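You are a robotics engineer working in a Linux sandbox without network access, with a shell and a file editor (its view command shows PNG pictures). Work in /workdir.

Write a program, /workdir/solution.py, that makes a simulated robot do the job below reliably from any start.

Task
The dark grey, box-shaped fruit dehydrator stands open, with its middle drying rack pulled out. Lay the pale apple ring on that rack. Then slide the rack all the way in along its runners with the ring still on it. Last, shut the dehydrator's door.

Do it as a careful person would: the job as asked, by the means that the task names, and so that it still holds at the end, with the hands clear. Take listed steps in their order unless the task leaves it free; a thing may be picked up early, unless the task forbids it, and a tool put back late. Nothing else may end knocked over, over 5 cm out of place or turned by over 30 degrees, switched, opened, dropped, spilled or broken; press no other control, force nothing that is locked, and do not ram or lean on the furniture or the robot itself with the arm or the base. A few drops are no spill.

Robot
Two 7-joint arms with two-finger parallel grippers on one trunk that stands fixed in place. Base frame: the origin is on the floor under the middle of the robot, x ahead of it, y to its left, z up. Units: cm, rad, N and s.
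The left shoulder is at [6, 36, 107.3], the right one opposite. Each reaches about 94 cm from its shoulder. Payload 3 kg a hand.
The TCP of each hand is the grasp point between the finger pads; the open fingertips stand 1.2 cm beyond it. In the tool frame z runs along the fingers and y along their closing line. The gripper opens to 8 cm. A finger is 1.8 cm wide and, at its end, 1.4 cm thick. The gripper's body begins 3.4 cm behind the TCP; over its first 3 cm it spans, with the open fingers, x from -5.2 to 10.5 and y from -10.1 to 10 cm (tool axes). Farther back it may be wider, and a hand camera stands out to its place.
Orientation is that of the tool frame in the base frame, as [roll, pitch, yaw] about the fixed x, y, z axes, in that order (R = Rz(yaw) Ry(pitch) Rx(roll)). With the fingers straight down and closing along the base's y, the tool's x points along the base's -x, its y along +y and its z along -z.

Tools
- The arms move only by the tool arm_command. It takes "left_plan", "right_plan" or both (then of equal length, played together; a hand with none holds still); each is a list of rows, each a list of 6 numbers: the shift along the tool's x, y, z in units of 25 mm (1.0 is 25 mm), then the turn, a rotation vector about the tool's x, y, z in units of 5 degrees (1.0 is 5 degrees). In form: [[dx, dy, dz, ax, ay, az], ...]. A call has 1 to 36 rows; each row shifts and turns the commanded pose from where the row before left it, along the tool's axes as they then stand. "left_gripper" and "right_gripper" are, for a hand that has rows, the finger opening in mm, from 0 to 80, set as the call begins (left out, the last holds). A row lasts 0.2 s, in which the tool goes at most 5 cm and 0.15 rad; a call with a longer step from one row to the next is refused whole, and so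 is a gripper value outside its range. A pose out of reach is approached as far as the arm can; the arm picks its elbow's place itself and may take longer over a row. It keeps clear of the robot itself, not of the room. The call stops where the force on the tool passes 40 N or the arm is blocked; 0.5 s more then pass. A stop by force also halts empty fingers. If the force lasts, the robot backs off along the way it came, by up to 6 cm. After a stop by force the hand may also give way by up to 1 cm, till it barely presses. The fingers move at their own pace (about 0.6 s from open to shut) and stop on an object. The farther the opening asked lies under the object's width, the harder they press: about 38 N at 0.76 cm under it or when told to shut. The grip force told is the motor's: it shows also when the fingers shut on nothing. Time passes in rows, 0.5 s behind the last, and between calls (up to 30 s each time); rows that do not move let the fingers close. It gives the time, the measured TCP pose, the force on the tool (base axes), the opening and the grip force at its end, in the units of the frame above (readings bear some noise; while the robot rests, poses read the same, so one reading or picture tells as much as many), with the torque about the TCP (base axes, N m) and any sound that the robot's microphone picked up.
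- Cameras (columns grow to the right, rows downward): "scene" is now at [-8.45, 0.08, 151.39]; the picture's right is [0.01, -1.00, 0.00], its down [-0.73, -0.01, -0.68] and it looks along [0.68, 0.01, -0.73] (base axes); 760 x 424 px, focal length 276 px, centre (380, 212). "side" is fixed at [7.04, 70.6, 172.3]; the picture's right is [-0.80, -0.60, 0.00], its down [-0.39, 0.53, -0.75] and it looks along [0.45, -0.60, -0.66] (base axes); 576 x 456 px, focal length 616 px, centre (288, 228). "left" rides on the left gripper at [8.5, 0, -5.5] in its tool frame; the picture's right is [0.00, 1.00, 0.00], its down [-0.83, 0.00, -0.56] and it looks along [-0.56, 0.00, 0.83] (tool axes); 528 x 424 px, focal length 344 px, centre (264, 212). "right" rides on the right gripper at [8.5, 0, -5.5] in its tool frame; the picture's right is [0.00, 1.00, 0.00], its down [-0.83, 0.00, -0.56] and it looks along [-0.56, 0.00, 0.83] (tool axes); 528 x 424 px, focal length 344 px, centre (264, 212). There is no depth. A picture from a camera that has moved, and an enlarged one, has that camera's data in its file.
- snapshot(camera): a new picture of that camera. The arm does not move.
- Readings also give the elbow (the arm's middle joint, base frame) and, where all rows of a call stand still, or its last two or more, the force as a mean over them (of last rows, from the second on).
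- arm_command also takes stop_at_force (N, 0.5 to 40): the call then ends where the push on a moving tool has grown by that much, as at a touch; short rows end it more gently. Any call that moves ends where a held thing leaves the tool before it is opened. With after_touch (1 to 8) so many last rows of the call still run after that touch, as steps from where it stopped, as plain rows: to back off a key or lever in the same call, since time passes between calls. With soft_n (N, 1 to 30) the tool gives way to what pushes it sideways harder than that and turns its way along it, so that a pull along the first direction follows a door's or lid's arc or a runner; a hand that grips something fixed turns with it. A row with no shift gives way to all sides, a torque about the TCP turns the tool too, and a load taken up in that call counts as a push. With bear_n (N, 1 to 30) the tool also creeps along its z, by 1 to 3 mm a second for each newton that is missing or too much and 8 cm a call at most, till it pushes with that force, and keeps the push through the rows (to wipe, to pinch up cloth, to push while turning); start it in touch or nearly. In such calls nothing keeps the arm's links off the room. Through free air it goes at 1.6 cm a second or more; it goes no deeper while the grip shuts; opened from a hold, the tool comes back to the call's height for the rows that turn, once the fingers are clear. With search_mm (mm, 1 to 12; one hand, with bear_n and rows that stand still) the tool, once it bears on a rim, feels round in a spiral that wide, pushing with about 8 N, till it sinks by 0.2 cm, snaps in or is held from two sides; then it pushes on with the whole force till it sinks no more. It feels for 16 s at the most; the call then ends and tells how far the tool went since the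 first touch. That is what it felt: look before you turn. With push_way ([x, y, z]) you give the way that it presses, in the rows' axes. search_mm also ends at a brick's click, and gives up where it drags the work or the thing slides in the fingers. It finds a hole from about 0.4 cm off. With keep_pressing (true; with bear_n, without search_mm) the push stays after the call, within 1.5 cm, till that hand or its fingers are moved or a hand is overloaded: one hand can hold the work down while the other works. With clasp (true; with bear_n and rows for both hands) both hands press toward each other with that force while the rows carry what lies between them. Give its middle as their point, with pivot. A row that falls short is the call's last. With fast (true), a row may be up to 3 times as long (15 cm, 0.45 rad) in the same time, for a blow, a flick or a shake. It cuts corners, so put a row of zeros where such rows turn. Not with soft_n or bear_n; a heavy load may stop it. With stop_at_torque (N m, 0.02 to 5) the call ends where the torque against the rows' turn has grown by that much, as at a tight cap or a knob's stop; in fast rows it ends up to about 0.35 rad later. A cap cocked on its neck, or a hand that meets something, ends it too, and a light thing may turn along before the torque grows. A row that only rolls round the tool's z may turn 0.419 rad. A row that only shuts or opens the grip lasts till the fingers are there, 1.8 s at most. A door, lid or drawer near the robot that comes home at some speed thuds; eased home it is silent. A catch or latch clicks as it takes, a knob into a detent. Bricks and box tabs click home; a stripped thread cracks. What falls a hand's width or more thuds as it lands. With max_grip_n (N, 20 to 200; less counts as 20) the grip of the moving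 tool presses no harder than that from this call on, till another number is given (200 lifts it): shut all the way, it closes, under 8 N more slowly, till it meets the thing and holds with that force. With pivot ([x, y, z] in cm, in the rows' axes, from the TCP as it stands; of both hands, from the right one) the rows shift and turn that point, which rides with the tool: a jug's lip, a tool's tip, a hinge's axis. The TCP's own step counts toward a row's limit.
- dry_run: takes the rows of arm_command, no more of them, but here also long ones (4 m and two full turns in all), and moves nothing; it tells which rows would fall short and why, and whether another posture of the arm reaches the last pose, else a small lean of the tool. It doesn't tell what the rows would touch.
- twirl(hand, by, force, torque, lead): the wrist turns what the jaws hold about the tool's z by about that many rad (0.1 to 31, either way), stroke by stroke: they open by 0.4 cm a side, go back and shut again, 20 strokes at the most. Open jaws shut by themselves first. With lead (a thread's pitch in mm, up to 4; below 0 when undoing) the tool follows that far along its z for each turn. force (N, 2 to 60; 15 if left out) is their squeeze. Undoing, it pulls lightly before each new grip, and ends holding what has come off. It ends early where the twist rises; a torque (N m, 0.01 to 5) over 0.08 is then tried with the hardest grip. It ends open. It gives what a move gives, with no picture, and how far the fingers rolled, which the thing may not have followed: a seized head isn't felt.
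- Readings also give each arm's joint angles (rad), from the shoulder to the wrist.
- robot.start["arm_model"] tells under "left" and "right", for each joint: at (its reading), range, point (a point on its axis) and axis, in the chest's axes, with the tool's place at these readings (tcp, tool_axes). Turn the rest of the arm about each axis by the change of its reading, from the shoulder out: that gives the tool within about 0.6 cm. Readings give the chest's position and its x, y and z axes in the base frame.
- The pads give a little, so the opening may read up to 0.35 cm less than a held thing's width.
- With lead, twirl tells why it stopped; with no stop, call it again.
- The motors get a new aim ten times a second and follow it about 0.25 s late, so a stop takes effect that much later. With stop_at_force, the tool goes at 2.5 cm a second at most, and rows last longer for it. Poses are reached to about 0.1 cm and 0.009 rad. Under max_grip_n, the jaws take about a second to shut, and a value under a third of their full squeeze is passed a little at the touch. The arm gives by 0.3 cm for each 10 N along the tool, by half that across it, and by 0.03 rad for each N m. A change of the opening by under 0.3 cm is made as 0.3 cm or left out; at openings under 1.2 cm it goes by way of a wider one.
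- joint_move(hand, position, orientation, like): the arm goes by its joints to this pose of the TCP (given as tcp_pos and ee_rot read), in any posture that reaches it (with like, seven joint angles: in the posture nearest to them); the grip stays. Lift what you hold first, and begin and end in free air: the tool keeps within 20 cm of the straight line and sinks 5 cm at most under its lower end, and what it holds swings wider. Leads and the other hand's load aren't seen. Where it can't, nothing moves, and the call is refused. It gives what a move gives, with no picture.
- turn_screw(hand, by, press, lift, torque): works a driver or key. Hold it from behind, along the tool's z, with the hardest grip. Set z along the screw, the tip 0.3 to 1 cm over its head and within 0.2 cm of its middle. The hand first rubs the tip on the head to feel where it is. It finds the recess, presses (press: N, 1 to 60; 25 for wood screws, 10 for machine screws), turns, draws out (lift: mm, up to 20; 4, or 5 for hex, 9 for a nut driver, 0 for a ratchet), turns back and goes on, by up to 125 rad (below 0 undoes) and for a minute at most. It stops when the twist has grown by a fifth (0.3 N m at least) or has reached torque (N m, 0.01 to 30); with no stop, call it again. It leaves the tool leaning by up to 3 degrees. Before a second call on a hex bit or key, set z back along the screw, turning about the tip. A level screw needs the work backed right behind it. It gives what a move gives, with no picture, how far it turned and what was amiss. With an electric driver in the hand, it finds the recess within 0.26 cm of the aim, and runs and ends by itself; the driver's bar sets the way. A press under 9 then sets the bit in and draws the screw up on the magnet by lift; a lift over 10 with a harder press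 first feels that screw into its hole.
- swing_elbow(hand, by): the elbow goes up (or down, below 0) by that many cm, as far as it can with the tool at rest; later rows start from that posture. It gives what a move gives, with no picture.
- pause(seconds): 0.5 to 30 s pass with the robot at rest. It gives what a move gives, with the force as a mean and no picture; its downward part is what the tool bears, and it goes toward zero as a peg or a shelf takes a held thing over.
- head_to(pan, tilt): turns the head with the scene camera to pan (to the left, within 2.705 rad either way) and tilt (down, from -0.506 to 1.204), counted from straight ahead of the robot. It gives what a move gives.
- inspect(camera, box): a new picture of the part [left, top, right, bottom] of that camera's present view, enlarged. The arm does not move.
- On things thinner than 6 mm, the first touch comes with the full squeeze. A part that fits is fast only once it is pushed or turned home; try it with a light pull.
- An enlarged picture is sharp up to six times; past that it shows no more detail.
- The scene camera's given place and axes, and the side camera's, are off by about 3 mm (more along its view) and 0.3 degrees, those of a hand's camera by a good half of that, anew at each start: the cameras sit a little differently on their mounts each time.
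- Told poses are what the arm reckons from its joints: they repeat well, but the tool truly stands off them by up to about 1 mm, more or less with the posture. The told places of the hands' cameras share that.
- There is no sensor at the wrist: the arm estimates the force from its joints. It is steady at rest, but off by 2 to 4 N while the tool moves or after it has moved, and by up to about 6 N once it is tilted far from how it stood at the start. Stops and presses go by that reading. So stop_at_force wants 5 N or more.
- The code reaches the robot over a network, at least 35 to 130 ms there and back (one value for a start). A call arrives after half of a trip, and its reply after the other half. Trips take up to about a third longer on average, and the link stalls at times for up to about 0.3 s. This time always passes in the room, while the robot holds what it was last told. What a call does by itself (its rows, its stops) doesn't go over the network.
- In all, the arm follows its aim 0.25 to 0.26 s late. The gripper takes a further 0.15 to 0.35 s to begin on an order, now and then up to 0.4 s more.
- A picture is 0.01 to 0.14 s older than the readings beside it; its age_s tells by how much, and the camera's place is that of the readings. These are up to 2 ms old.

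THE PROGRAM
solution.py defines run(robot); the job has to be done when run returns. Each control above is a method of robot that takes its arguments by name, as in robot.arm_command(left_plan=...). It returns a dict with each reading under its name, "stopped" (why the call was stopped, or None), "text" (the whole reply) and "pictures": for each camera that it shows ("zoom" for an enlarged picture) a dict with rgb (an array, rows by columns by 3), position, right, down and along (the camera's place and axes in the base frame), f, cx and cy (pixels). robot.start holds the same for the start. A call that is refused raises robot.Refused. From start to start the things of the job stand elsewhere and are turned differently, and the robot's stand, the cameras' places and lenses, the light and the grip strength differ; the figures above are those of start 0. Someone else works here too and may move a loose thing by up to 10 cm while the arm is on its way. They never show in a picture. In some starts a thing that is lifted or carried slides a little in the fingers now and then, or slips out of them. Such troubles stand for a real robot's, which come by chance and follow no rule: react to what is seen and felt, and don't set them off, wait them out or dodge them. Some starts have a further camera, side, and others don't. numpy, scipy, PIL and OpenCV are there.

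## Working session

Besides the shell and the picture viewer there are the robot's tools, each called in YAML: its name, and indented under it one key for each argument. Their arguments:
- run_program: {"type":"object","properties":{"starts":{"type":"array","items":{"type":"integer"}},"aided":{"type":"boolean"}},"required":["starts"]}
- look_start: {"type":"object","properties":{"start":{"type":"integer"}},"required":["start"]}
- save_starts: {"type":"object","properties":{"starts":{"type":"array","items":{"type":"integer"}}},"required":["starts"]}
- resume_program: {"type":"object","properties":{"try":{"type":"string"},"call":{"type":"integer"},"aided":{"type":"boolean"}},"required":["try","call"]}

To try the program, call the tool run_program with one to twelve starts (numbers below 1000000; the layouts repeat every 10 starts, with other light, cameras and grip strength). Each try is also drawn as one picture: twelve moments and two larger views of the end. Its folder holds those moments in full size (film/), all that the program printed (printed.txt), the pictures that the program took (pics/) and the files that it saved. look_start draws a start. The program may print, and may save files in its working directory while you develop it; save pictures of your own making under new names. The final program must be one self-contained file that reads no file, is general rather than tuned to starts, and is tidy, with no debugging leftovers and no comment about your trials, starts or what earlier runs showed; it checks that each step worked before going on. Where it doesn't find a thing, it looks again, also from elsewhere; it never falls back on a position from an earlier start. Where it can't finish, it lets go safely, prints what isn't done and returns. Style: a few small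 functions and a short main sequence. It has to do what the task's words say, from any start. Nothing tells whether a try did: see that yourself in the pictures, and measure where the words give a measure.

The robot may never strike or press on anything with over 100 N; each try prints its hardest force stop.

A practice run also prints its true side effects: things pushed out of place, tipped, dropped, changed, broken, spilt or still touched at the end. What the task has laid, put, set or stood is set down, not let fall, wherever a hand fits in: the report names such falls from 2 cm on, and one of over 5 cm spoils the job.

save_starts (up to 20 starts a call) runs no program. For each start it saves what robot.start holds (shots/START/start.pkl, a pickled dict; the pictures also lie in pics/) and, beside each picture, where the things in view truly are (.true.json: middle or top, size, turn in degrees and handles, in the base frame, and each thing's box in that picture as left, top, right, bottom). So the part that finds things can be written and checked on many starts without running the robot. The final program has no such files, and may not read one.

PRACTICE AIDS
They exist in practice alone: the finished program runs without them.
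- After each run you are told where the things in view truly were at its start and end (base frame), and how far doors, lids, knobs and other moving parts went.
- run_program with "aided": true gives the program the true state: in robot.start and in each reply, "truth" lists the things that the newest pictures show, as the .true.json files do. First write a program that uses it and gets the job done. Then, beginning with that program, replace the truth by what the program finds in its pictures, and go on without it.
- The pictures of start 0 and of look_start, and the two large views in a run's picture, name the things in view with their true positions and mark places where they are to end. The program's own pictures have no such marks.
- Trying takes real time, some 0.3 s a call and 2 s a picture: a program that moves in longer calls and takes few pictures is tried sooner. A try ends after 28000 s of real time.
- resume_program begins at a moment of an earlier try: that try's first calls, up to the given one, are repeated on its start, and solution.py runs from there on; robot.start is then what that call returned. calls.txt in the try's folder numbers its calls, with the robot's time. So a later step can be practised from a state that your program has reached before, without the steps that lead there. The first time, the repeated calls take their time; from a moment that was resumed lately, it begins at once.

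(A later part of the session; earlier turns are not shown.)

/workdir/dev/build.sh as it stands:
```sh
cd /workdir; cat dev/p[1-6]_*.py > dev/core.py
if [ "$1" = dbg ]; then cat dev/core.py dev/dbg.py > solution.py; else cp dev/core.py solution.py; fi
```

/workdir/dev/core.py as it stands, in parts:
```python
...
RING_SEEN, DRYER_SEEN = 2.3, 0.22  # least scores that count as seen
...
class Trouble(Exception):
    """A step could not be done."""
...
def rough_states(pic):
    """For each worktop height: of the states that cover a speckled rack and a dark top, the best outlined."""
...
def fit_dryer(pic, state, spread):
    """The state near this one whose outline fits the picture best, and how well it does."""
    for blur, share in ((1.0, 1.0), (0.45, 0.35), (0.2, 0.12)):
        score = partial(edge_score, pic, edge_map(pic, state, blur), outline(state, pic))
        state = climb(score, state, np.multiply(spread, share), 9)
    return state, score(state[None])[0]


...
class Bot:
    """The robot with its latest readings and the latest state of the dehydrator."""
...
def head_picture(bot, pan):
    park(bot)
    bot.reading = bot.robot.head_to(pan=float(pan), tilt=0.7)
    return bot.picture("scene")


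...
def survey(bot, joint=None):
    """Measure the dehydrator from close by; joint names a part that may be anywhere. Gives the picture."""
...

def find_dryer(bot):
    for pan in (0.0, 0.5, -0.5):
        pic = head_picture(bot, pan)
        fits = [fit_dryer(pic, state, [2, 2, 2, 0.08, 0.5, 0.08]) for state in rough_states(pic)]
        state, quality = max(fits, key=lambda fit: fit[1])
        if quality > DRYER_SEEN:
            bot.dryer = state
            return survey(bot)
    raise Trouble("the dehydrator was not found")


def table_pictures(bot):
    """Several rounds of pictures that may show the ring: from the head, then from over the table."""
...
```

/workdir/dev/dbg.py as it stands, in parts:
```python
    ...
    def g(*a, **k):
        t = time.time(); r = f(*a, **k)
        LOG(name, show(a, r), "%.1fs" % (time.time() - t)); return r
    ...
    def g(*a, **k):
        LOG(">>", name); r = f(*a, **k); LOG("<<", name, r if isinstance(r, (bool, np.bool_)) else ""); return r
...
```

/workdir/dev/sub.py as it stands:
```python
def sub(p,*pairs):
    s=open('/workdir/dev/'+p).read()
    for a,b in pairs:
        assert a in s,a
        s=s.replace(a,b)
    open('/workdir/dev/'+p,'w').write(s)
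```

```bash
cd /workdir && python3 - <<'E'
import sys; sys.path.insert(0,'dev')
from sub import sub
sub('p5_bot.py',('''def find_dryer(bot):
    for pan in (0.0, 0.5, -0.5):
        pic = head_picture(bot, pan)
        fits = [fit_dryer(pic, state, [2, 2, 2, 0.08, 0.5, 0.08]) for state in rough_states(pic)]
        state, quality = max(fits, key=lambda fit: fit[1])
        if quality > DRYER_SEEN:
            bot.dryer = state
            return survey(bot)
    raise Trouble("the dehydrator was not found")
''','''def find_dryer(bot):
    """Find the dehydrator with the head, turning it for more views unless the first is plain."""
    fits = []
    for pan, enough in ((0.0, DRYER_PLAIN), (0.3, DRYER_PLAIN), (-0.3, DRYER_SEEN), (0.6, DRYER_SEEN), (-0.6, DRYER_FAINT)):
        pic = head_picture(bot, pan)
        fits += [fit_dryer(pic, state, [2, 2, 2, 0.08, 0.5, 0.08]) for state in rough_states(pic)]
        state, quality = max(fits, key=lambda fit: fit[1])
        if quality > enough:
            bot.dryer = state
            return survey(bot)
    raise Trouble("the dehydrator was not found")
'''))
sub('p5_bot.py',('''    for pan, enough in ((0.0, DRYER_PLAIN), (0.3, DRYER_PLAIN), (-0.3, DRYER_SEEN), (0.6, DRYER_SEEN), (-0.6, DRYER_FAINT)):
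''','''    for pan, enough in zip((0.0, 0.3, -0.3, 0.6, -0.6), DRYER_SEEN * np.linspace(1.3, 0.8, 5)):
'''),('''"""Find the dehydrator with the head, turning it for more views unless the first is plain."""''','''"""Find the dehydrator with the head. The fainter its best sight, the more views are compared."""'''))
E
sh dev/build.sh
cat > dev/pans.py <<'E'


def run(robot):
    import time
    bot = Bot(robot)
    for pan in (0.0, 0.3, -0.3, 0.6, -0.6):
        pic = head_picture(bot, pan)
        t=time.process_time()
        fits = [fit_dryer(pic, state, [2, 2, 2, 0.08, 0.5, 0.08]) for state in rough_states(pic)]
        state, quality = max(fits, key=lambda fit: fit[1])
        print(pan, np.round(state,2).tolist(), round(quality,2), round(time.process_time()-t,1))
E
cat dev/core.py dev/pans.py > solution.py
```

```text
Traceback (most recent call last):
  File "<stdin>", line 3, in <module>
  File "/workdir/dev/sub.py", line 4, in sub
    assert a in s,a
           ^^^^^^
AssertionError: def find_dryer(bot):
    for pan in (0.0, 0.5, -0.5):
        pic = head_picture(bot, pan)
        fits = [fit_dryer(pic, state, [2, 2, 2, 0.08, 0.5, 0.08]) for state in rough_states(pic)]
        state, quality = max(fits, key=lambda fit: fit[1])
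        if quality > DRYER_SEEN:
            bot.dryer = state
            return survey(bot)
    raise Trouble("the dehydrator was not found")
```

run_program:
  starts: [75,16,18,19,41,53]
  aided: true

```text
start 75: the program ran to its end; ended at 36 s after 12 calls; force stops 0; side effects: none; picture: runs/024_start75/film.png
truly, at the start (base frame, cm): apple ring middle [62.0, 41.1, 87.7], turned 180.0 degrees; middle drying tray top [55.0, 10.0, 96.4], turned 180.0 degrees; middle drying tray middle [56.3, 10.0, 96.2], slid to 18.0 (shut 0.0, open 20.0); dehydrator door middle [44.0, 29.5, 98.0], turned to 110.0 degrees (shut 0.0, open 110.0); dehydrator dial middle [57.4, 1.0, 113.2], turned to 0.0 degrees (shut 0.0, open 150.0); fruit dehydrator middle [75.3, 10.0, 101.5], turned -90.0 degrees; top drying tray middle [74.3, 10.0, 103.2], slid to 0.0 (shut 0.0, open 20.0); apple ring board middle [62.0, 44.1, 86.7], turned 180.0 degrees
truly, at the end (base frame, cm): apple ring middle [62.0, 41.1, 87.7], turned 180.0 degrees; middle drying tray top [55.0, 10.0, 96.4], turned 180.0 degrees; middle drying tray middle [56.3, 10.0, 96.2], slid to 18.0 (shut 0.0, open 20.0); dehydrator door middle [44.0, 29.5, 98.0], turned to 110.0 degrees (shut 0.0, open 110.0)
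truly, parts that move: middle drying tray slides from 0 (shut) to 200 (open) mm: 180 at the start, 180 to 180 on the way, 180 at the end; dehydrator door turns from 0 (shut) to 110 (open) degrees: 110 at the start, 110 to 110 on the way, 110 at the end; dehydrator dial turns from 0 (shut) to 150 (open) degrees: 0 at the start, 0 to 0 on the way, 0 at the end; top drying tray slides from 0 (shut) to 200 (open) mm: 0 at the start, 0 to 0 on the way, 0 at the end
0.0 [58.82, 10.04, 85.66, 0.0, 19.74, 1.93] 0.48 5.6
0.3 [58.81, 10.01, 85.78, -0.0, 19.95, 1.92] 0.44 5.1
-0.3 [58.59, 9.83, 85.89, 0.0, 18.04, 1.93] 0.44 5.5
0.6 [59.09, 10.08, 85.7, 0.01, 18.23, 1.93] 0.43 5.8
-0.6 [59.14, 10.01, 85.64, -0.0, 20.41, 1.9] 0.46 5.2

start 16: the program ran to its end; ended at 40 s after 12 calls; force stops 0; side effects: none; picture: runs/024_start16/film.png
truly, at the start (base frame, cm): apple ring middle [47.3, 47.4, 87.7], turned -135.0 degrees; middle drying tray top [67.2, 17.7, 96.4], turned -135.0 degrees; middle drying tray middle [68.1, 18.6, 96.2], slid to 18.0 (shut 0.0, open 20.0); dehydrator door middle [45.6, 23.6, 98.0], turned to 110.0 degrees (shut 0.0, open 110.0); dehydrator dial middle [75.2, 13.0, 113.2], turned to 0.0 degrees (shut 0.0, open 150.0); apple ring board middle [45.2, 49.6, 86.7], turned -135.0 degrees; top drying tray middle [80.8, 31.3, 103.2], slid to 0.0 (shut 0.0, open 20.0); fruit dehydrator middle [81.5, 32.0, 101.5], turned -45.0 degrees
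truly, at the end (base frame, cm): apple ring middle [47.3, 47.4, 87.7], turned -135.0 degrees; middle drying tray top [67.2, 17.7, 96.4], turned -135.0 degrees; middle drying tray middle [68.1, 18.6, 96.2], slid to 18.0 (shut 0.0, open 20.0); dehydrator door middle [45.6, 23.6, 98.0], turned to 110.0 degrees (shut 0.0, open 110.0)
truly, parts that move: middle drying tray slides from 0 (shut) to 200 (open) mm: 180 at the start, 180 to 180 on the way, 180 at the end; dehydrator door turns from 0 (shut) to 110 (open) degrees: 110 at the start, 110 to 110 on the way, 110 at the end; dehydrator dial turns from 0 (shut) to 150 (open) degrees: 0 at the start, 0 to 0 on the way, 0 at the end; top drying tray slides from 0 (shut) to 200 (open) mm: 0 at the start, 0 to 0 on the way, 0 at the end
0.0 [70.13, 20.4, 85.76, 0.78, 20.84, 1.92] 0.3 6.6
0.3 [70.51, 20.35, 85.38, 0.78, 18.93, 1.93] 0.25 6.3
-0.3 [70.66, 20.8, 85.68, 0.77, 19.04, 1.9] 0.33 5.8
0.6 [70.29, 20.09, 85.41, 0.78, 20.5, 1.92] 0.28 7.0
-0.6 [70.63, 20.66, 85.88, 0.77, 18.96, 1.91] 0.36 5.4

start 18: the program ran to its end; ended at 40 s after 12 calls; force stops 0; side effects: none; picture: runs/024_start18/film.png
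truly, at the start (base frame, cm): apple ring middle [47.4, 50.3, 87.7], turned -135.0 degrees; middle drying tray top [67.2, 10.6, 96.4], turned -135.0 degrees; middle drying tray middle [68.1, 11.5, 96.2], slid to 18.0 (shut 0.0, open 20.0); dehydrator door middle [45.6, 16.6, 98.0], turned to 110.0 degrees (shut 0.0, open 110.0); dehydrator dial middle [75.2, 5.9, 113.2], turned to 0.0 degrees (shut 0.0, open 150.0); fruit dehydrator middle [81.5, 24.9, 101.5], turned -45.0 degrees; top drying tray middle [80.8, 24.2, 103.2], slid to 0.0 (shut 0.0, open 20.0); apple ring board middle [45.3, 52.4, 86.7], turned -135.0 degrees; bottom drying tray middle [80.8, 24.2, 89.2], slid to 0.0 (shut 0.0, open 20.0)
truly, at the end (base frame, cm): apple ring middle [47.4, 50.3, 87.7], turned -135.0 degrees; middle drying tray top [67.2, 10.6, 96.4], turned -135.0 degrees; middle drying tray middle [68.1, 11.5, 96.2], slid to 18.0 (shut 0.0, open 20.0); dehydrator door middle [45.6, 16.6, 98.0], turned to 110.0 degrees (shut 0.0, open 110.0)
truly, parts that move: middle drying tray slides from 0 (shut) to 200 (open) mm: 180 at the start, 180 to 180 on the way, 180 at the end; dehydrator door turns from 0 (shut) to 110 (open) degrees: 110 at the start, 110 to 110 on the way, 110 at the end; dehydrator dial turns from 0 (shut) to 150 (open) degrees: 0 at the start, 0 to 0 on the way, 0 at the end; top drying tray slides from 0 (shut) to 200 (open) mm: 0 at the start, 0 to 0 on the way, 0 at the end; bottom drying tray slides from 0 (shut) to 200 (open) mm: 0 at the start, 0 to 0 on the way, 0 at the end
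0.0 [70.8, 12.93, 85.23, 0.79, 19.72, 1.93] 0.31 6.3
0.3 [70.97, 13.02, 85.36, 0.79, 19.62, 1.93] 0.32 6.8
-0.3 [71.31, 13.25, 84.94, 0.79, 20.7, 1.93] 0.32 6.4
0.6 [70.89, 13.02, 85.59, 0.78, 19.53, 1.92] 0.32 6.1
-0.6 [70.95, 13.28, 84.98, 0.78, 18.95, 1.92] 0.32 6.2

start 19: the program ran to its end; ended at 37 s after 12 calls; force stops 0; side effects: none; picture: runs/024_start19/film.png
truly, at the start (base frame, cm): apple ring middle [84.0, 17.0, 87.7], turned 180.0 degrees; middle drying tray top [70.0, -25.0, 96.4], turned -180.0 degrees; middle drying tray middle [71.3, -25.0, 96.2], slid to 18.0 (shut 0.0, open 20.0); dehydrator door middle [58.9, -5.5, 98.0], turned to 110.0 degrees (shut 0.0, open 110.0); dehydrator dial middle [72.4, -34.0, 113.2], turned to 0.0 degrees (shut 0.0, open 150.0); top drying tray middle [89.3, -25.0, 103.2], slid to 0.0 (shut 0.0, open 20.0); fruit dehydrator middle [90.2, -25.0, 101.5], turned -90.0 degrees; apple ring board middle [84.0, 20.0, 86.7], turned 180.0 degrees
truly, at the end (base frame, cm): apple ring middle [84.0, 17.0, 87.7], turned 180.0 degrees; middle drying tray top [70.0, -25.0, 96.4], turned -180.0 degrees; middle drying tray middle [71.3, -25.0, 96.2], slid to 18.0 (shut 0.0, open 20.0); dehydrator door middle [58.9, -5.5, 98.0], turned to 110.0 degrees (shut 0.0, open 110.0)
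truly, parts that move: middle drying tray slides from 0 (shut) to 200 (open) mm: 180 at the start, 180 to 180 on the way, 180 at the end; dehydrator door turns from 0 (shut) to 110 (open) degrees: 110 at the start, 110 to 110 on the way, 110 at the end; dehydrator dial turns from 0 (shut) to 150 (open) degrees: 0 at the start, 0 to 0 on the way, 0 at the end; top drying tray slides from 0 (shut) to 200 (open) mm: 0 at the start, 0 to 0 on the way, 0 at the end
0.0 [74.39, -25.28, 86.07, -0.01, 18.76, 1.91] 0.36 5.7
0.3 [74.33, -25.34, 85.97, -0.01, 18.74, 1.92] 0.35 5.9
-0.3 [74.78, -25.3, 86.09, -0.01, 19.04, 1.91] 0.34 5.8
0.6 [73.96, -25.11, 85.96, -0.01, 18.4, 1.91] 0.31 5.5
-0.6 [74.84, -25.6, 86.0, -0.03, 19.04, 1.9] 0.35 5.8

start 41: the program ran to its end; ended at 36 s after 12 calls; force stops 0; side effects: none; picture: runs/024_start41/film.png
truly, at the start (base frame, cm): apple ring middle [77.0, 25.8, 87.7], turned 180.0 degrees; middle drying tray top [70.0, -25.0, 96.4], turned -180.0 degrees; middle drying tray middle [71.3, -25.0, 96.2], slid to 18.0 (shut 0.0, open 20.0); dehydrator door middle [58.9, -5.5, 98.0], turned to 110.0 degrees (shut 0.0, open 110.0); dehydrator dial middle [72.4, -34.0, 113.2], turned to 0.0 degrees (shut 0.0, open 150.0); apple ring board middle [77.0, 28.8, 86.7], turned 180.0 degrees
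truly, at the end (base frame, cm): apple ring middle [77.0, 25.8, 87.7], turned 180.0 degrees; middle drying tray top [70.0, -25.0, 96.4], turned -180.0 degrees; middle drying tray middle [71.3, -25.0, 96.2], slid to 18.0 (shut 0.0, open 20.0); dehydrator door middle [58.9, -5.5, 98.0], turned to 110.0 degrees (shut 0.0, open 110.0)
truly, parts that move: middle drying tray slides from 0 (shut) to 200 (open) mm: 180 at the start, 180 to 180 on the way, 180 at the end; dehydrator door turns from 0 (shut) to 110 (open) degrees: 110 at the start, 110 to 110 on the way, 110 at the end; dehydrator dial turns from 0 (shut) to 150 (open) degrees: 0 at the start, 0 to 0 on the way, 0 at the end
0.0 [74.43, -24.92, 85.56, 0.0, 18.66, 1.92] 0.35 5.8
0.3 [74.43, -25.05, 85.6, 0.0, 18.72, 1.92] 0.34 5.7
-0.3 [74.46, -24.97, 85.5, 0.0, 18.88, 1.92] 0.34 5.5
0.6 [74.71, -25.05, 85.42, -0.0, 18.78, 1.92] 0.29 5.6
-0.6 [74.79, -25.24, 85.28, -0.02, 18.7, 1.91] 0.35 5.8

start 53: the program ran to its end; ended at 35 s after 12 calls; force stops 0; side effects: none; picture: runs/024_start53/film.png
truly, at the start (base frame, cm): apple ring middle [62.0, 35.9, 87.7], turned 180.0 degrees; middle drying tray top [55.0, 0.0, 96.4], turned 180.0 degrees; middle drying tray middle [56.3, 0.0, 96.2], slid to 18.0 (shut 0.0, open 20.0); dehydrator door middle [44.0, 19.5, 98.0], turned to 110.0 degrees (shut 0.0, open 110.0); dehydrator dial middle [57.4, -9.0, 113.2], turned to 0.0 degrees (shut 0.0, open 150.0); top drying tray middle [74.3, 0.0, 103.2], slid to 0.0 (shut 0.0, open 20.0); fruit dehydrator middle [75.2, 0.0, 101.5], turned -90.0 degrees; bottom drying tray middle [74.3, 0.0, 89.2], slid to 0.0 (shut 0.0, open 20.0); apple ring board middle [62.0, 38.9, 86.7],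 turned 180.0 degrees
truly, at the end (base frame, cm): apple ring middle [62.0, 35.9, 87.7], turned 180.0 degrees; middle drying tray top [55.0, 0.0, 96.4], turned 180.0 degrees; middle drying tray middle [56.3, 0.0, 96.2], slid to 18.0 (shut 0.0, open 20.0); dehydrator door middle [44.0, 19.5, 98.0], turned to 110.0 degrees (shut 0.0, open 110.0)
truly, parts that move: middle drying tray slides from 0 (shut) to 200 (open) mm: 180 at the start, 180 to 180 on the way, 180 at the end; dehydrator door turns from 0 (shut) to 110 (open) degrees: 110 at the start, 110 to 110 on the way, 110 at the end; dehydrator dial turns from 0 (shut) to 150 (open) degrees: 0 at the start, 0 to 0 on the way, 0 at the end; top drying tray slides from 0 (shut) to 200 (open) mm: 0 at the start, 0 to 0 on the way, 0 at the end; bottom drying tray slides from 0 (shut) to 200 (open) mm: 0 at the start, 0 to 0 on the way, 0 at the end
0.0 [58.37, -0.0, 85.96, -0.01, 18.41, 1.92] 0.43 5.4
0.3 [58.47, -0.14, 85.82, -0.01, 20.01, 1.92] 0.43 5.2
-0.3 [58.37, 0.12, 85.93, -0.01, 19.84, 1.92] 0.45 5.0
0.6 [58.58, -0.22, 85.66, -0.01, 20.24, 1.92] 0.44 5.1
-0.6 [58.53, 0.14, 85.98, -0.01, 18.09, 1.92] 0.45 5.4
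```

```bash
cd /workdir && grep -l "def find_dryer" dev/p*.py && python3 - <<'E'
import sys,glob; sys.path.insert(0,'dev')
from sub import sub
f=[g.split('/')[-1] for g in glob.glob('dev/p[1-6]_*.py') if 'def find_dryer' in open(g).read()][0]
sub(f,('''def find_dryer(bot):
    for pan in (0.0, 0.5, -0.5):
        pic = head_picture(bot, pan)
        fits = [fit_dryer(pic, state, [2, 2, 2, 0.08, 0.5, 0.08]) for state in rough_states(pic)]
        state, quality = max(fits, key=lambda fit: fit[1])
        if quality > DRYER_SEEN:
''','''def find_dryer(bot):
    """Find the dehydrator with the head. The fainter the best sight of it, the more views are compared."""
    fits = []
    for pan, enough in zip((0.0, -0.3, 0.3, -0.6, 0.6), DRYER_SEEN * np.linspace(1.3, 0.8, 5)):
        pic = head_picture(bot, pan)
        fits += [fit_dryer(pic, state, [2, 2, 2, 0.08, 0.5, 0.08]) for state in rough_states(pic)]
        state, quality = max(fits, key=lambda fit: fit[1])
        if quality > enough:
'''))
E
sh dev/build.sh; awk 'length>120' solution.py; python3 -m pyflakes solution.py 2>&1 | head; python3 -c "import solution"; wc solution.py; cp solution.py final_solution.py; md5sum solution.py; rm -rf __pycache__
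```

```text
dev/p6_steps.py
python3.13: No module named pyflakes
  783  4885 37589 solution.py
f340d72f830bccd5d5822db5b0a45d87  solution.py
```

run_program:
  starts: [75,80,81,82,83,84,85,86,87,88,89]

```text
start 75: the program ran to its end; ended at 258 s after 63 calls; force stops 0; side effects: none; picture: runs/025_start75/film.png
truly, at the start (base frame, cm): apple ring middle [62.0, 41.1, 87.7], turned 180.0 degrees; middle drying tray top [55.0, 10.0, 96.4], turned 180.0 degrees; middle drying tray middle [56.3, 10.0, 96.2], slid to 18.0 (shut 0.0, open 20.0); dehydrator door middle [44.0, 29.5, 98.0], turned to 110.0 degrees (shut 0.0, open 110.0); dehydrator dial middle [57.4, 1.0, 113.2], turned to 0.0 degrees (shut 0.0, open 150.0); fruit dehydrator middle [75.3, 10.0, 101.5], turned -90.0 degrees; top drying tray middle [74.3, 10.0, 103.2], slid to 0.0 (shut 0.0, open 20.0); apple ring board middle [62.0, 44.1, 86.7], turned 180.0 degrees
truly, at the end (base frame, cm): apple ring middle [66.3, 10.9, 96.7], turned 171.0 degrees; middle drying tray middle [74.3, 10.0, 96.2], slid to 0.0 (shut 0.0, open 20.0); dehydrator door middle [59.3, 9.8, 98.0], turned to 0.0 degrees (shut 0.0, open 110.0)
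truly, parts that move: middle drying tray slides from 0 (shut) to 200 (open) mm: 180 at the start, -0 to 180 on the way, 0 at the end; dehydrator door turns from 0 (shut) to 110 (open) degrees: 110 at the start, 0 to 110 on the way, 0 at the end; dehydrator dial turns from 0 (shut) to 150 (open) degrees: 0 at the start, 0 to 0 on the way, 0 at the end; top drying tray slides from 0 (shut) to 200 (open) mm: 0 at the start, 0 to 0 on the way, 0 at the end; bottom drying tray slides from 0 (shut) to 200 (open) mm: 0 at the start, 0 to 0 on the way, 0 at the end

start 80: the program ran to its end; ended at 227 s after 57 calls; force stops 0; side effects: none; picture: runs/025_start80/film.png
truly, at the start (base frame, cm): apple ring middle [62.0, 42.3, 87.7], turned 180.0 degrees; middle drying tray top [55.0, -5.0, 96.4], turned 180.0 degrees; middle drying tray middle [56.3, -5.0, 96.2], slid to 18.0 (shut 0.0, open 20.0); dehydrator door middle [43.9, 14.5, 98.0], turned to 110.0 degrees (shut 0.0, open 110.0); dehydrator dial middle [57.4, -14.0, 113.2], turned to 0.0 degrees (shut 0.0, open 150.0); apple ring board middle [62.0, 45.3, 86.7], turned 180.0 degrees; top drying tray middle [74.3, -5.0, 103.2], slid to 0.0 (shut 0.0, open 20.0); fruit dehydrator middle [75.2, -5.0, 101.5], turned -90.0 degrees
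truly, at the end (base frame, cm): apple ring middle [66.7, -4.9, 96.7], turned 126.0 degrees; middle drying tray top [73.0, -5.0, 96.4], turned 180.0 degrees; middle drying tray middle [74.3, -5.0, 96.2], slid to 0.0 (shut 0.0, open 20.0); dehydrator door middle [59.3, -5.2, 98.0], turned to 0.0 degrees (shut 0.0, open 110.0)
truly, parts that move: middle drying tray slides from 0 (shut) to 200 (open) mm: 180 at the start, -0 to 180 on the way, 0 at the end; dehydrator door turns from 0 (shut) to 110 (open) degrees: 110 at the start, 0 to 110 on the way, 0 at the end; dehydrator dial turns from 0 (shut) to 150 (open) degrees: 0 at the start, 0 to 0 on the way, 0 at the end; top drying tray slides from 0 (shut) to 200 (open) mm: 0 at the start, 0 to 0 on the way, 0 at the end; steriliser thermostat turns from 0 (shut) to 160 (open) degrees: 0 at the start, 0 to 0 on the way, 0 at the end; bottom drying tray slides from 0 (shut) to 200 (open) mm: 0 at the start, 0 to 0 on the way, 0 at the end

start 81: the program ran to its end; ended at 224 s after 58 calls; force stops 0; side effects: none; picture: runs/025_start81/film.png
truly, at the start (base frame, cm): apple ring middle [77.0, 25.8, 87.7], turned 180.0 degrees; middle drying tray top [70.0, -25.0, 96.4], turned -180.0 degrees; middle drying tray middle [71.3, -25.0, 96.2], slid to 18.0 (shut 0.0, open 20.0); dehydrator door middle [58.9, -5.5, 98.0], turned to 110.0 degrees (shut 0.0, open 110.0); dehydrator dial middle [72.4, -34.0, 113.2], turned to 0.0 degrees (shut 0.0, open 150.0); top drying tray middle [89.3, -25.0, 103.2], slid to 0.0 (shut 0.0, open 20.0); fruit dehydrator middle [90.2, -25.0, 101.5], turned -90.0 degrees
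truly, at the end (base frame, cm): apple ring middle [81.9, -21.1, 96.7], turned 111.0 degrees; middle drying tray top [88.0, -25.0, 96.4], turned -180.0 degrees; middle drying tray middle [89.3, -25.0, 96.2], slid to 0.0 (shut 0.0, open 20.0); dehydrator door middle [74.3, -25.2, 98.0], turned to 0.0 degrees (shut 0.0, open 110.0)
truly, parts that move: middle drying tray slides from 0 (shut) to 200 (open) mm: 180 at the start, -0 to 180 on the way, 0 at the end; dehydrator door turns from 0 (shut) to 110 (open) degrees: 110 at the start, 0 to 110 on the way, 0 at the end; dehydrator dial turns from 0 (shut) to 150 (open) degrees: 0 at the start, 0 to 0 on the way, 0 at the end; top drying tray slides from 0 (shut) to 200 (open) mm: 0 at the start, 0 to 0 on the way, 0 at the end; steriliser thermostat turns from 0 (shut) to 160 (open) degrees: 0 at the start, 0 to 0 on the way, 0 at the end; bottom drying tray slides from 0 (shut) to 200 (open) mm: 0 at the start, 0 to 0 on the way, 0 at the end

start 82: the program ran to its end; ended at 230 s after 57 calls; force stops 0; side effects: none; picture: runs/025_start82/film.png
truly, at the start (base frame, cm): apple ring middle [62.0, 52.0, 87.7], turned 180.0 degrees; middle drying tray top [55.0, 0.0, 96.4], turned 180.0 degrees; middle drying tray middle [56.3, 0.0, 96.2], slid to 18.0 (shut 0.0, open 20.0); dehydrator door middle [44.0, 19.5, 98.0], turned to 110.0 degrees (shut 0.0, open 110.0); dehydrator dial middle [57.4, -9.0, 113.2], turned to 0.0 degrees (shut 0.0, open 150.0); fruit dehydrator middle [75.2, 0.0, 101.5], turned -90.0 degrees; top drying tray middle [74.3, 0.0, 103.2], slid to 0.0 (shut 0.0, open 20.0)
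truly, at the end (base frame, cm): apple ring middle [66.3, 1.4, 96.7], turned 128.0 degrees; middle drying tray top [73.0, 0.0, 96.4], turned 180.0 degrees; middle drying tray middle [74.3, 0.0, 96.2], slid to 0.0 (shut 0.0, open 20.0); dehydrator door middle [59.3, -0.2, 98.0], turned to 0.0 degrees (shut 0.0, open 110.0)
truly, parts that move: middle drying tray slides from 0 (shut) to 200 (open) mm: 180 at the start, -0 to 180 on the way, 0 at the end; dehydrator door turns from 0 (shut) to 110 (open) degrees: 110 at the start, 0 to 110 on the way, 0 at the end; dehydrator dial turns from 0 (shut) to 150 (open) degrees: 0 at the start, 0 to 0 on the way, 0 at the end; top drying tray slides from 0 (shut) to 200 (open) mm: 0 at the start, 0 to 0 on the way, 0 at the end; steriliser thermostat turns from 0 (shut) to 160 (open) degrees: 0 at the start, 0 to 0 on the way, 0 at the end; bottom drying tray slides from 0 (shut) to 200 (open) mm: 0 at the start, 0 to 0 on the way, 0 at the end

start 83: the program ran to its end; ended at 229 s after 57 calls; force stops 0; side effects: none; picture: runs/025_start83/film.png
truly, at the start (base frame, cm): apple ring middle [62.0, 35.9, 87.7], turned 180.0 degrees; middle drying tray top [55.0, 0.0, 96.4], turned 180.0 degrees; middle drying tray middle [56.3, 0.0, 96.2], slid to 18.0 (shut 0.0, open 20.0); dehydrator door middle [44.0, 19.5, 98.0], turned to 110.0 degrees (shut 0.0, open 110.0); dehydrator dial middle [57.4, -9.0, 113.2], turned to 0.0 degrees (shut 0.0, open 150.0); fruit dehydrator middle [75.2, 0.0, 101.5], turned -90.0 degrees; top drying tray middle [74.3, 0.0, 103.2], slid to 0.0 (shut 0.0, open 20.0); apple ring board middle [62.0, 38.9, 86.7], turned 180.0 degrees; bottom drying tray middle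 [74.3, 0.0, 89.2], slid to 0.0 (shut 0.0, open 20.0)
truly, at the end (base frame, cm): apple ring middle [66.8, 1.5, 96.7], turned 136.0 degrees; middle drying tray top [73.0, 0.0, 96.4], turned 180.0 degrees; middle drying tray middle [74.3, 0.0, 96.2], slid to 0.0 (shut 0.0, open 20.0); dehydrator door middle [59.3, -0.2, 98.0], turned to 0.0 degrees (shut 0.0, open 110.0)
truly, parts that move: middle drying tray slides from 0 (shut) to 200 (open) mm: 180 at the start, -0 to 180 on the way, 0 at the end; dehydrator door turns from 0 (shut) to 110 (open) degrees: 110 at the start, 0 to 110 on the way, 0 at the end; dehydrator dial turns from 0 (shut) to 150 (open) degrees: 0 at the start, 0 to 0 on the way, 0 at the end; top drying tray slides from 0 (shut) to 200 (open) mm: 0 at the start, 0 to 0 on the way, 0 at the end; bottom drying tray slides from 0 (shut) to 200 (open) mm: 0 at the start, 0 to 0 on the way, 0 at the end

start 84: the program ran to its end; ended at 260 s after 67 calls; force stops 0; side effects: none; picture: runs/025_start84/film.png
truly, at the start (base frame, cm): apple ring middle [62.0, 42.9, 87.7], turned 180.0 degrees; middle drying tray top [55.0, -5.0, 96.4], turned -180.0 degrees; middle drying tray middle [56.3, -5.0, 96.2], slid to 18.0 (shut 0.0, open 20.0); dehydrator door middle [43.9, 14.5, 98.0], turned to 110.0 degrees (shut 0.0, open 110.0); dehydrator dial middle [57.4, -14.0, 113.2], turned to 0.0 degrees (shut 0.0, open 150.0); fruit dehydrator middle [75.2, -5.0, 101.5], turned -90.0 degrees; top drying tray middle [74.3, -5.0, 103.2], slid to 0.0 (shut 0.0, open 20.0); bottom drying tray middle [74.3, -5.0, 89.2], slid to 0.0 (shut 0.0, open 20.0)
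truly, at the end (base frame, cm): apple ring middle [66.2, -5.1, 96.7], turned 127.0 degrees; middle drying tray top [73.0, -5.0, 96.4], turned -180.0 degrees; middle drying tray middle [74.3, -5.0, 96.2], slid to 0.0 (shut 0.0, open 20.0); dehydrator door middle [59.3, -5.2, 98.0], turned to 0.0 degrees (shut 0.0, open 110.0)
truly, parts that move: middle drying tray slides from 0 (shut) to 200 (open) mm: 180 at the start, 0 to 180 on the way, 0 at the end; dehydrator door turns from 0 (shut) to 110 (open) degrees: 110 at the start, 0 to 110 on the way, 0 at the end; dehydrator dial turns from 0 (shut) to 150 (open) degrees: 0 at the start, 0 to 0 on the way, 0 at the end; top drying tray slides from 0 (shut) to 200 (open) mm: 0 at the start, 0 to 0 on the way, 0 at the end; bottom drying tray slides from 0 (shut) to 200 (open) mm: 0 at the start, 0 to 0 on the way, 0 at the end; steriliser thermostat turns from 0 (shut) to 160 (open) degrees: 0 at the start, 0 to 0 on the way, 0 at the end

start 85: the program ran to its end; ended at 255 s after 62 calls; force stops 0; side effects: none; picture: runs/025_start85/film.png
truly, at the start (base frame, cm): apple ring middle [62.0, 41.1, 87.7], turned 180.0 degrees; middle drying tray top [55.0, 10.0, 96.4], turned 180.0 degrees; middle drying tray middle [56.3, 10.0, 96.2], slid to 18.0 (shut 0.0, open 20.0); dehydrator door middle [44.0, 29.5, 98.0], turned to 110.0 degrees (shut 0.0, open 110.0); dehydrator dial middle [57.4, 1.0, 113.2], turned to 0.0 degrees (shut 0.0, open 150.0); top drying tray middle [74.3, 10.0, 103.2], slid to 0.0 (shut 0.0, open 20.0); fruit dehydrator middle [75.3, 10.0, 101.5], turned -90.0 degrees; bottom drying tray middle [74.3, 10.0, 89.2], slid to 0.0 (shut 0.0, open 20.0);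 apple ring board middle [62.0, 44.1, 86.7], turned 180.0 degrees
truly, at the end (base frame, cm): apple ring middle [66.3, 11.2, 96.7], turned -146.0 degrees; middle drying tray middle [74.3, 10.0, 96.2], slid to 0.0 (shut 0.0, open 20.0); dehydrator door middle [59.3, 9.8, 98.0], turned to 0.0 degrees (shut 0.0, open 110.0)
truly, parts that move: middle drying tray slides from 0 (shut) to 200 (open) mm: 180 at the start, -0 to 180 on the way, 0 at the end; dehydrator door turns from 0 (shut) to 110 (open) degrees: 110 at the start, 0 to 110 on the way, 0 at the end; dehydrator dial turns from 0 (shut) to 150 (open) degrees: 0 at the start, 0 to 0 on the way, 0 at the end; top drying tray slides from 0 (shut) to 200 (open) mm: 0 at the start, 0 to 0 on the way, 0 at the end; bottom drying tray slides from 0 (shut) to 200 (open) mm: 0 at the start, 0 to 0 on the way, 0 at the end

start 86: the program ran to its end; ended at 262 s after 61 calls; force stops 0; side effects: none; picture: runs/025_start86/film.png
truly, at the start (base frame, cm): apple ring middle [47.3, 47.5, 87.7], turned -135.0 degrees; middle drying tray top [67.2, 17.7, 96.4], turned -135.0 degrees; middle drying tray middle [68.1, 18.6, 96.2], slid to 18.0 (shut 0.0, open 20.0); dehydrator door middle [45.6, 23.7, 98.0], turned to 110.0 degrees (shut 0.0, open 110.0); dehydrator dial middle [75.2, 13.0, 113.2], turned to 0.0 degrees (shut 0.0, open 150.0); apple ring board middle [45.2, 49.6, 86.7], turned -135.0 degrees; top drying tray middle [80.8, 31.3, 103.2], slid to 0.0 (shut 0.0, open 20.0); fruit dehydrator middle [81.5, 32.0, 101.5], turned -45.0 degrees
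truly, at the end (base frame, cm): apple ring middle [72.2, 33.7, 96.7], turned -139.0 degrees; middle drying tray top [79.9, 30.4, 96.4], turned -135.0 degrees; middle drying tray middle [80.8, 31.3, 96.2], slid to 0.0 (shut 0.0, open 20.0); dehydrator door middle [70.3, 20.5, 98.0], turned to 0.0 degrees (shut 0.0, open 110.0)
truly, parts that move: middle drying tray slides from 0 (shut) to 200 (open) mm: 180 at the start, -0 to 180 on the way, 0 at the end; dehydrator door turns from 0 (shut) to 110 (open) degrees: 110 at the start, 0 to 110 on the way, 0 at the end; dehydrator dial turns from 0 (shut) to 150 (open) degrees: 0 at the start, 0 to 0 on the way, 0 at the end; top drying tray slides from 0 (shut) to 200 (open) mm: 0 at the start, 0 to 0 on the way, 0 at the end; bottom drying tray slides from 0 (shut) to 200 (open) mm: 0 at the start, 0 to 0 on the way, 0 at the end

start 87: the program ran to its end; ended at 263 s after 66 calls; force stops 0; side effects: none; picture: runs/025_start87/film.png
truly, at the start (base frame, cm): apple ring middle [62.0, 56.4, 87.7], turned 180.0 degrees; middle drying tray top [55.0, 0.0, 96.4], turned 180.0 degrees; middle drying tray middle [56.3, 0.0, 96.2], slid to 18.0 (shut 0.0, open 20.0); dehydrator door middle [44.0, 19.5, 98.0], turned to 110.0 degrees (shut 0.0, open 110.0); dehydrator dial middle [57.4, -9.0, 113.2], turned to 0.0 degrees (shut 0.0, open 150.0); top drying tray middle [74.3, 0.0, 103.2], slid to 0.0 (shut 0.0, open 20.0); fruit dehydrator middle [75.2, 0.0, 101.5], turned -90.0 degrees; bottom drying tray middle [74.3, 0.0, 89.2], slid to 0.0 (shut 0.0, open 20.0)
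truly, at the end (base frame, cm): apple ring middle [65.9, 1.1, 96.7], turned 139.0 degrees; middle drying tray top [73.0, 0.0, 96.4], turned 180.0 degrees; middle drying tray middle [74.3, 0.0, 96.2], slid to 0.0 (shut 0.0, open 20.0); dehydrator door middle [59.3, -0.2, 98.0], turned to 0.0 degrees (shut 0.0, open 110.0)
truly, parts that move: middle drying tray slides from 0 (shut) to 200 (open) mm: 180 at the start, -0 to 180 on the way, 0 at the end; dehydrator door turns from 0 (shut) to 110 (open) degrees: 110 at the start, 0 to 110 on the way, 0 at the end; dehydrator dial turns from 0 (shut) to 150 (open) degrees: 0 at the start, 0 to 0 on the way, 0 at the end; top drying tray slides from 0 (shut) to 200 (open) mm: 0 at the start, 0 to 0 on the way, 0 at the end; bottom drying tray slides from 0 (shut) to 200 (open) mm: 0 at the start, 0 to 0 on the way, 0 at the end; steriliser thermostat turns from 0 (shut) to 160 (open) degrees: 0 at the start, 0 to 0 on the way, 0 at the end

start 88: the program ran to its end; ended at 234 s after 57 calls; force stops 0; side effects: none; picture: runs/025_start88/film.png
truly, at the start (base frame, cm): apple ring middle [47.4, 50.3, 87.7], turned -135.0 degrees; middle drying tray top [67.2, 10.6, 96.4], turned -135.0 degrees; middle drying tray middle [68.1, 11.5, 96.2], slid to 18.0 (shut 0.0, open 20.0); dehydrator door middle [45.6, 16.6, 98.0], turned to 110.0 degrees (shut 0.0, open 110.0); dehydrator dial middle [75.2, 5.9, 113.2], turned to 0.0 degrees (shut 0.0, open 150.0); apple ring board middle [45.3, 52.4, 86.7], turned -135.0 degrees; fruit dehydrator middle [81.5, 24.9, 101.5], turned -45.0 degrees; top drying tray middle [80.8, 24.2, 103.2], slid to 0.0 (shut 0.0, open 20.0); tongs middle [56.6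, 65.7, 87.5], turned -45.0 degrees
truly, at the end (base frame, cm): apple ring middle [74.4, 19.3, 96.7], turned 170.0 degrees; middle drying tray top [79.9, 23.3, 96.4], turned -135.0 degrees; middle drying tray middle [80.8, 24.2, 96.2], slid to 0.0 (shut 0.0, open 20.0); dehydrator door middle [70.3, 13.5, 98.0], turned to 0.0 degrees (shut 0.0, open 110.0); steriliser lid middle [19.8, 86.3, 115.0], turned -45.0 degrees
truly, parts that move: middle drying tray slides from 0 (shut) to 200 (open) mm: 180 at the start, -0 to 180 on the way, 0 at the end; dehydrator door turns from 0 (shut) to 110 (open) degrees: 110 at the start, 0 to 110 on the way, 0 at the end; dehydrator dial turns from 0 (shut) to 150 (open) degrees: 0 at the start, 0 to 0 on the way, 0 at the end; top drying tray slides from 0 (shut) to 200 (open) mm: 0 at the start, 0 to 0 on the way, 0 at the end; steriliser thermostat turns from 0 (shut) to 160 (open) degrees: 0 at the start, 0 to 0 on the way, 0 at the end; bottom drying tray slides from 0 (shut) to 200 (open) mm: 0 at the start, 0 to 0 on the way, 0 at the end

start 89: the program ran to its end; ended at 232 s after 59 calls; force stops 0; side effects: none; picture: runs/025_start89/film.png
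truly, at the start (base frame, cm): apple ring middle [84.0, 17.0, 87.7], turned 180.0 degrees; middle drying tray top [70.0, -25.0, 96.4], turned -180.0 degrees; middle drying tray middle [71.3, -25.0, 96.2], slid to 18.0 (shut 0.0, open 20.0); dehydrator door middle [58.9, -5.5, 98.0], turned to 110.0 degrees (shut 0.0, open 110.0); dehydrator dial middle [72.4, -34.0, 113.2], turned to 0.0 degrees (shut 0.0, open 150.0)
truly, at the end (base frame, cm): apple ring middle [81.3, -21.3, 96.7], turned 134.0 degrees; middle drying tray top [88.0, -25.0, 96.4], turned -180.0 degrees; middle drying tray middle [89.3, -25.0, 96.2], slid to 0.0 (shut 0.0, open 20.0); dehydrator door middle [74.3, -25.2, 98.0], turned to 0.0 degrees (shut 0.0, open 110.0)
truly, parts that move: middle drying tray slides from 0 (shut) to 200 (open) mm: 180 at the start, -0 to 180 on the way, 0 at the end; dehydrator door turns from 0 (shut) to 110 (open) degrees: 110 at the start, 0 to 110 on the way, 0 at the end; dehydrator dial turns from 0 (shut) to 150 (open) degrees: 0 at the start, 0 to 0 on the way, 0 at the end; top drying tray slides from 0 (shut) to 200 (open) mm: 0 at the start, 0 to 0 on the way, 0 at the end; bottom drying tray slides from 0 (shut) to 200 (open) mm: 0 at the start, 0 to 0 on the way, 0 at the end; steriliser thermostat turns from 0 (shut) to 160 (open) degrees: 0 at the start, 0 to 0 on the way, 0 at the end
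```

```bash
cd /workdir && for s in 75 80 81 82 83 84 85 86 87 88 89; do echo "== $s printed: $(cat runs/025_start$s/printed.txt | wc -c)"; done; ls runs/025_start84; cut -c1-170 runs/025_start84/calls.txt | head -45; echo; cut -c1-170 runs/025_start87/calls.txt | head -45
```

```text
== 75 printed: 0
== 80 printed: 0
== 81 printed: 0
== 82 printed: 0
== 83 printed: 0
== 84 printed: 0
== 85 printed: 0
== 86 printed: 0
== 87 printed: 0
== 88 printed: 0
== 89 printed: 0
calls.txt
film
film.png
pics
printed.txt
solution.py
1 2.8 s arm_command
2 5.9 s arm_command
3 7.2 s head_to
4 7.2 s snapshot
5 17.7 s arm_command
6 17.8 s snapshot
7 23.0 s arm_command
8 24.3 s head_to
9 24.3 s snapshot
10 37.5 s arm_command
11 37.6 s snapshot
12 44.5 s arm_command
13 44.5 s snapshot
14 48.0 s arm_command
15 48.1 s snapshot
16 50.8 s arm_command
17 50.9 s snapshot
18 56.4 s arm_command
19 70.1 s arm_command
20 70.2 s snapshot
21 77.2 s arm_command
22 77.2 s snapshot
23 80.7 s arm_command
24 80.8 s snapshot
25 82.1 s arm_command
26 84.8 s arm_command
27 85.6 s arm_command
28 88.3 s arm_command
29 89.1 s arm_command
30 90.8 s arm_command
31 93.2 s arm_command
32 97.3 s arm_command
33 99.1 s arm_command
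34 101.2 s arm_command
35 103.4 s arm_command
36 105.5 s arm_command
37 105.6 s snapshot
38 113.0 s arm_command
39 118.8 s arm_command
40 118.8 s snapshot
41 124.5 s arm_command
42 134.2 s arm_command
43 136.4 s arm_command
44 144.9 s arm_command
45 150.7 s arm_command

1 2.4 s arm_command
2 5.7 s arm_command
3 7.1 s head_to
4 7.1 s snapshot
5 18.1 s arm_command
6 18.2 s snapshot
7 23.9 s arm_command
8 25.2 s head_to
9 25.3 s snapshot
10 38.8 s arm_command
11 38.9 s snapshot
12 46.0 s arm_command
13 46.1 s snapshot
14 49.6 s arm_command
15 49.7 s snapshot
16 52.5 s arm_command
17 52.5 s snapshot
18 57.8 s arm_command
19 72.8 s arm_command
20 72.9 s snapshot
21 79.9 s arm_command
22 80.0 s snapshot
23 83.5 s arm_command
24 83.6 s snapshot
25 84.9 s arm_command
26 87.7 s arm_command
27 88.5 s arm_command
28 91.1 s arm_command
29 92.8 s arm_command
30 95.4 s arm_command
31 100.2 s arm_command
32 102.2 s arm_command
33 104.3 s arm_command
34 106.6 s arm_command
35 108.8 s arm_command
36 108.9 s snapshot
37 115.7 s arm_command
38 122.0 s arm_command
39 122.0 s snapshot
40 128.0 s arm_command
41 137.3 s arm_command
42 139.5 s arm_command
43 148.0 s arm_command
44 153.2 s arm_command
45 155.0 s arm_command
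```

View /workdir/runs/025_start84/film.png

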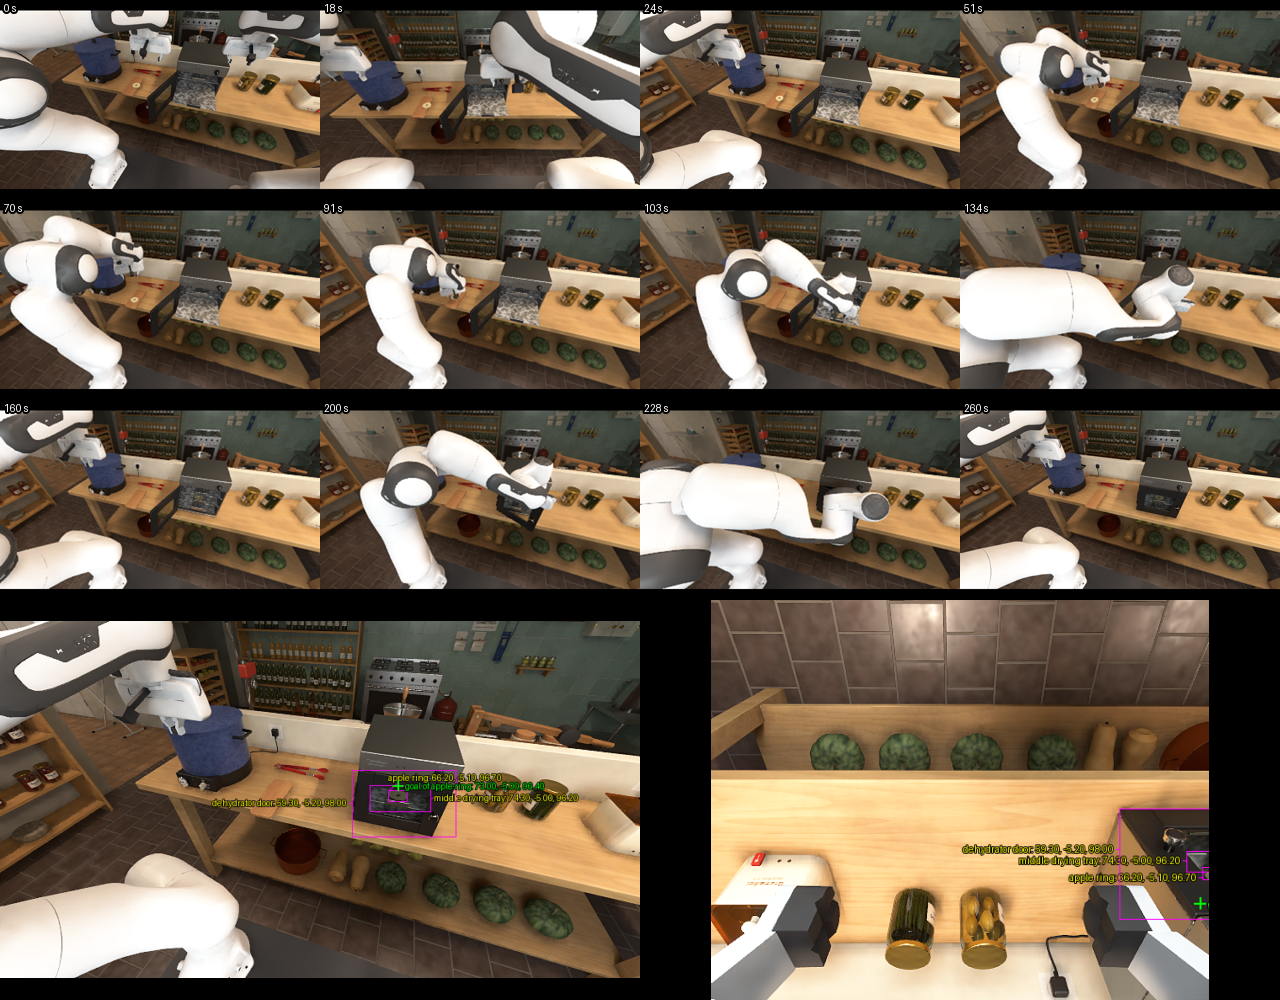

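```bash
cd /workdir && ls runs/025_start84/pics | grep png | tr '\n' ' '; python3 - <<'E'
from PIL import Image; import glob
rows=[]
for s in (84,87):
    fs=[f for f in sorted(glob.glob(f'runs/025_start{s}/pics/*_left.png')) if '/000_' not in f]
    fs=[f for f in fs if int(f.split('/')[-1][:3])>=7][:6]; print(fs); rows.append(fs)
W,H=264,212
im=Image.new('RGB',(W*6,H*2))
for j,fs in enumerate(rows):
    for i,f in enumerate(fs): im.paste(Image.open(f).resize((W,H)),(i*W,j*H))
im.save('/tmp/m.png')
E
for s in 75 85 86 89 81; do echo $s $(awk '{print substr($4,1,1)}' runs/025_start$s/calls.txt | tr -d '\n'); done; for s in 80 83 84 87; do echo $s $(awk '{print substr($4,1,1)}' runs/025_start$s/calls.txt | tr -d '\n'); done
```

```text
000_left.png 000_right.png 000_scene.png 000_side.png 005_scene.png 008_right.png 012_scene.png 015_left.png 018_left.png 020_left.png 023_left.png 028_left.png 031_left.png 033_left.png 050_left.png 054_right.png 067_right.png 079_right.png 091_right.png ['runs/025_start84/pics/015_left.png', 'runs/025_start84/pics/018_left.png', 'runs/025_start84/pics/020_left.png', 'runs/025_start84/pics/023_left.png', 'runs/025_start84/pics/028_left.png', 'runs/025_start84/pics/031_left.png']
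['runs/025_start87/pics/015_left.png', 'runs/025_start87/pics/018_left.png', 'runs/025_start87/pics/020_left.png', 'runs/025_start87/pics/023_left.png', 'runs/025_start87/pics/028_left.png', 'runs/025_start87/pics/031_left.png']
75 aahsasahsasajsasasasaaaaaaaaaaasaasaaaaaaaasajaaaaaasaaaaaaaasa
85 aahsasahsasajasasasaaaaaaaaaaasaasaaaaaaaasajaaaaaasaaaaaaaasa
86 aahsasahsasasasaaaaaaaaaaasaasaaaaaaaasaasaaaaaaasajaaaaaaasa
89 aahsasahsasasasaaaaaaaaaaasaasajaaaaaaasaaaaaaasajaaaaaaasa
81 aahsasahsasasasaaaaaaaaaaasaasaaaaaaaasaaaaaaasajaaaaaaasa
80 aahsasahsasasasaaaaaaaaaaasaasaaaaaaaasaaaaaaasaaaaaaaasa
83 aahsasahsasasasaaaaaaaaaaasaasaaaaaaaasaaaaaaasaaaaaaaasa
84 aahsasahsasasasasaasasasaaaaaaaaaaaasaasaaaaaaaasaaaaaaasaaaaaaaasa
87 aahsasahsasasasasaasasasaaaaaaaaaaasaasaaaaaaaasaaaaaaasaaaaaaaasa
```

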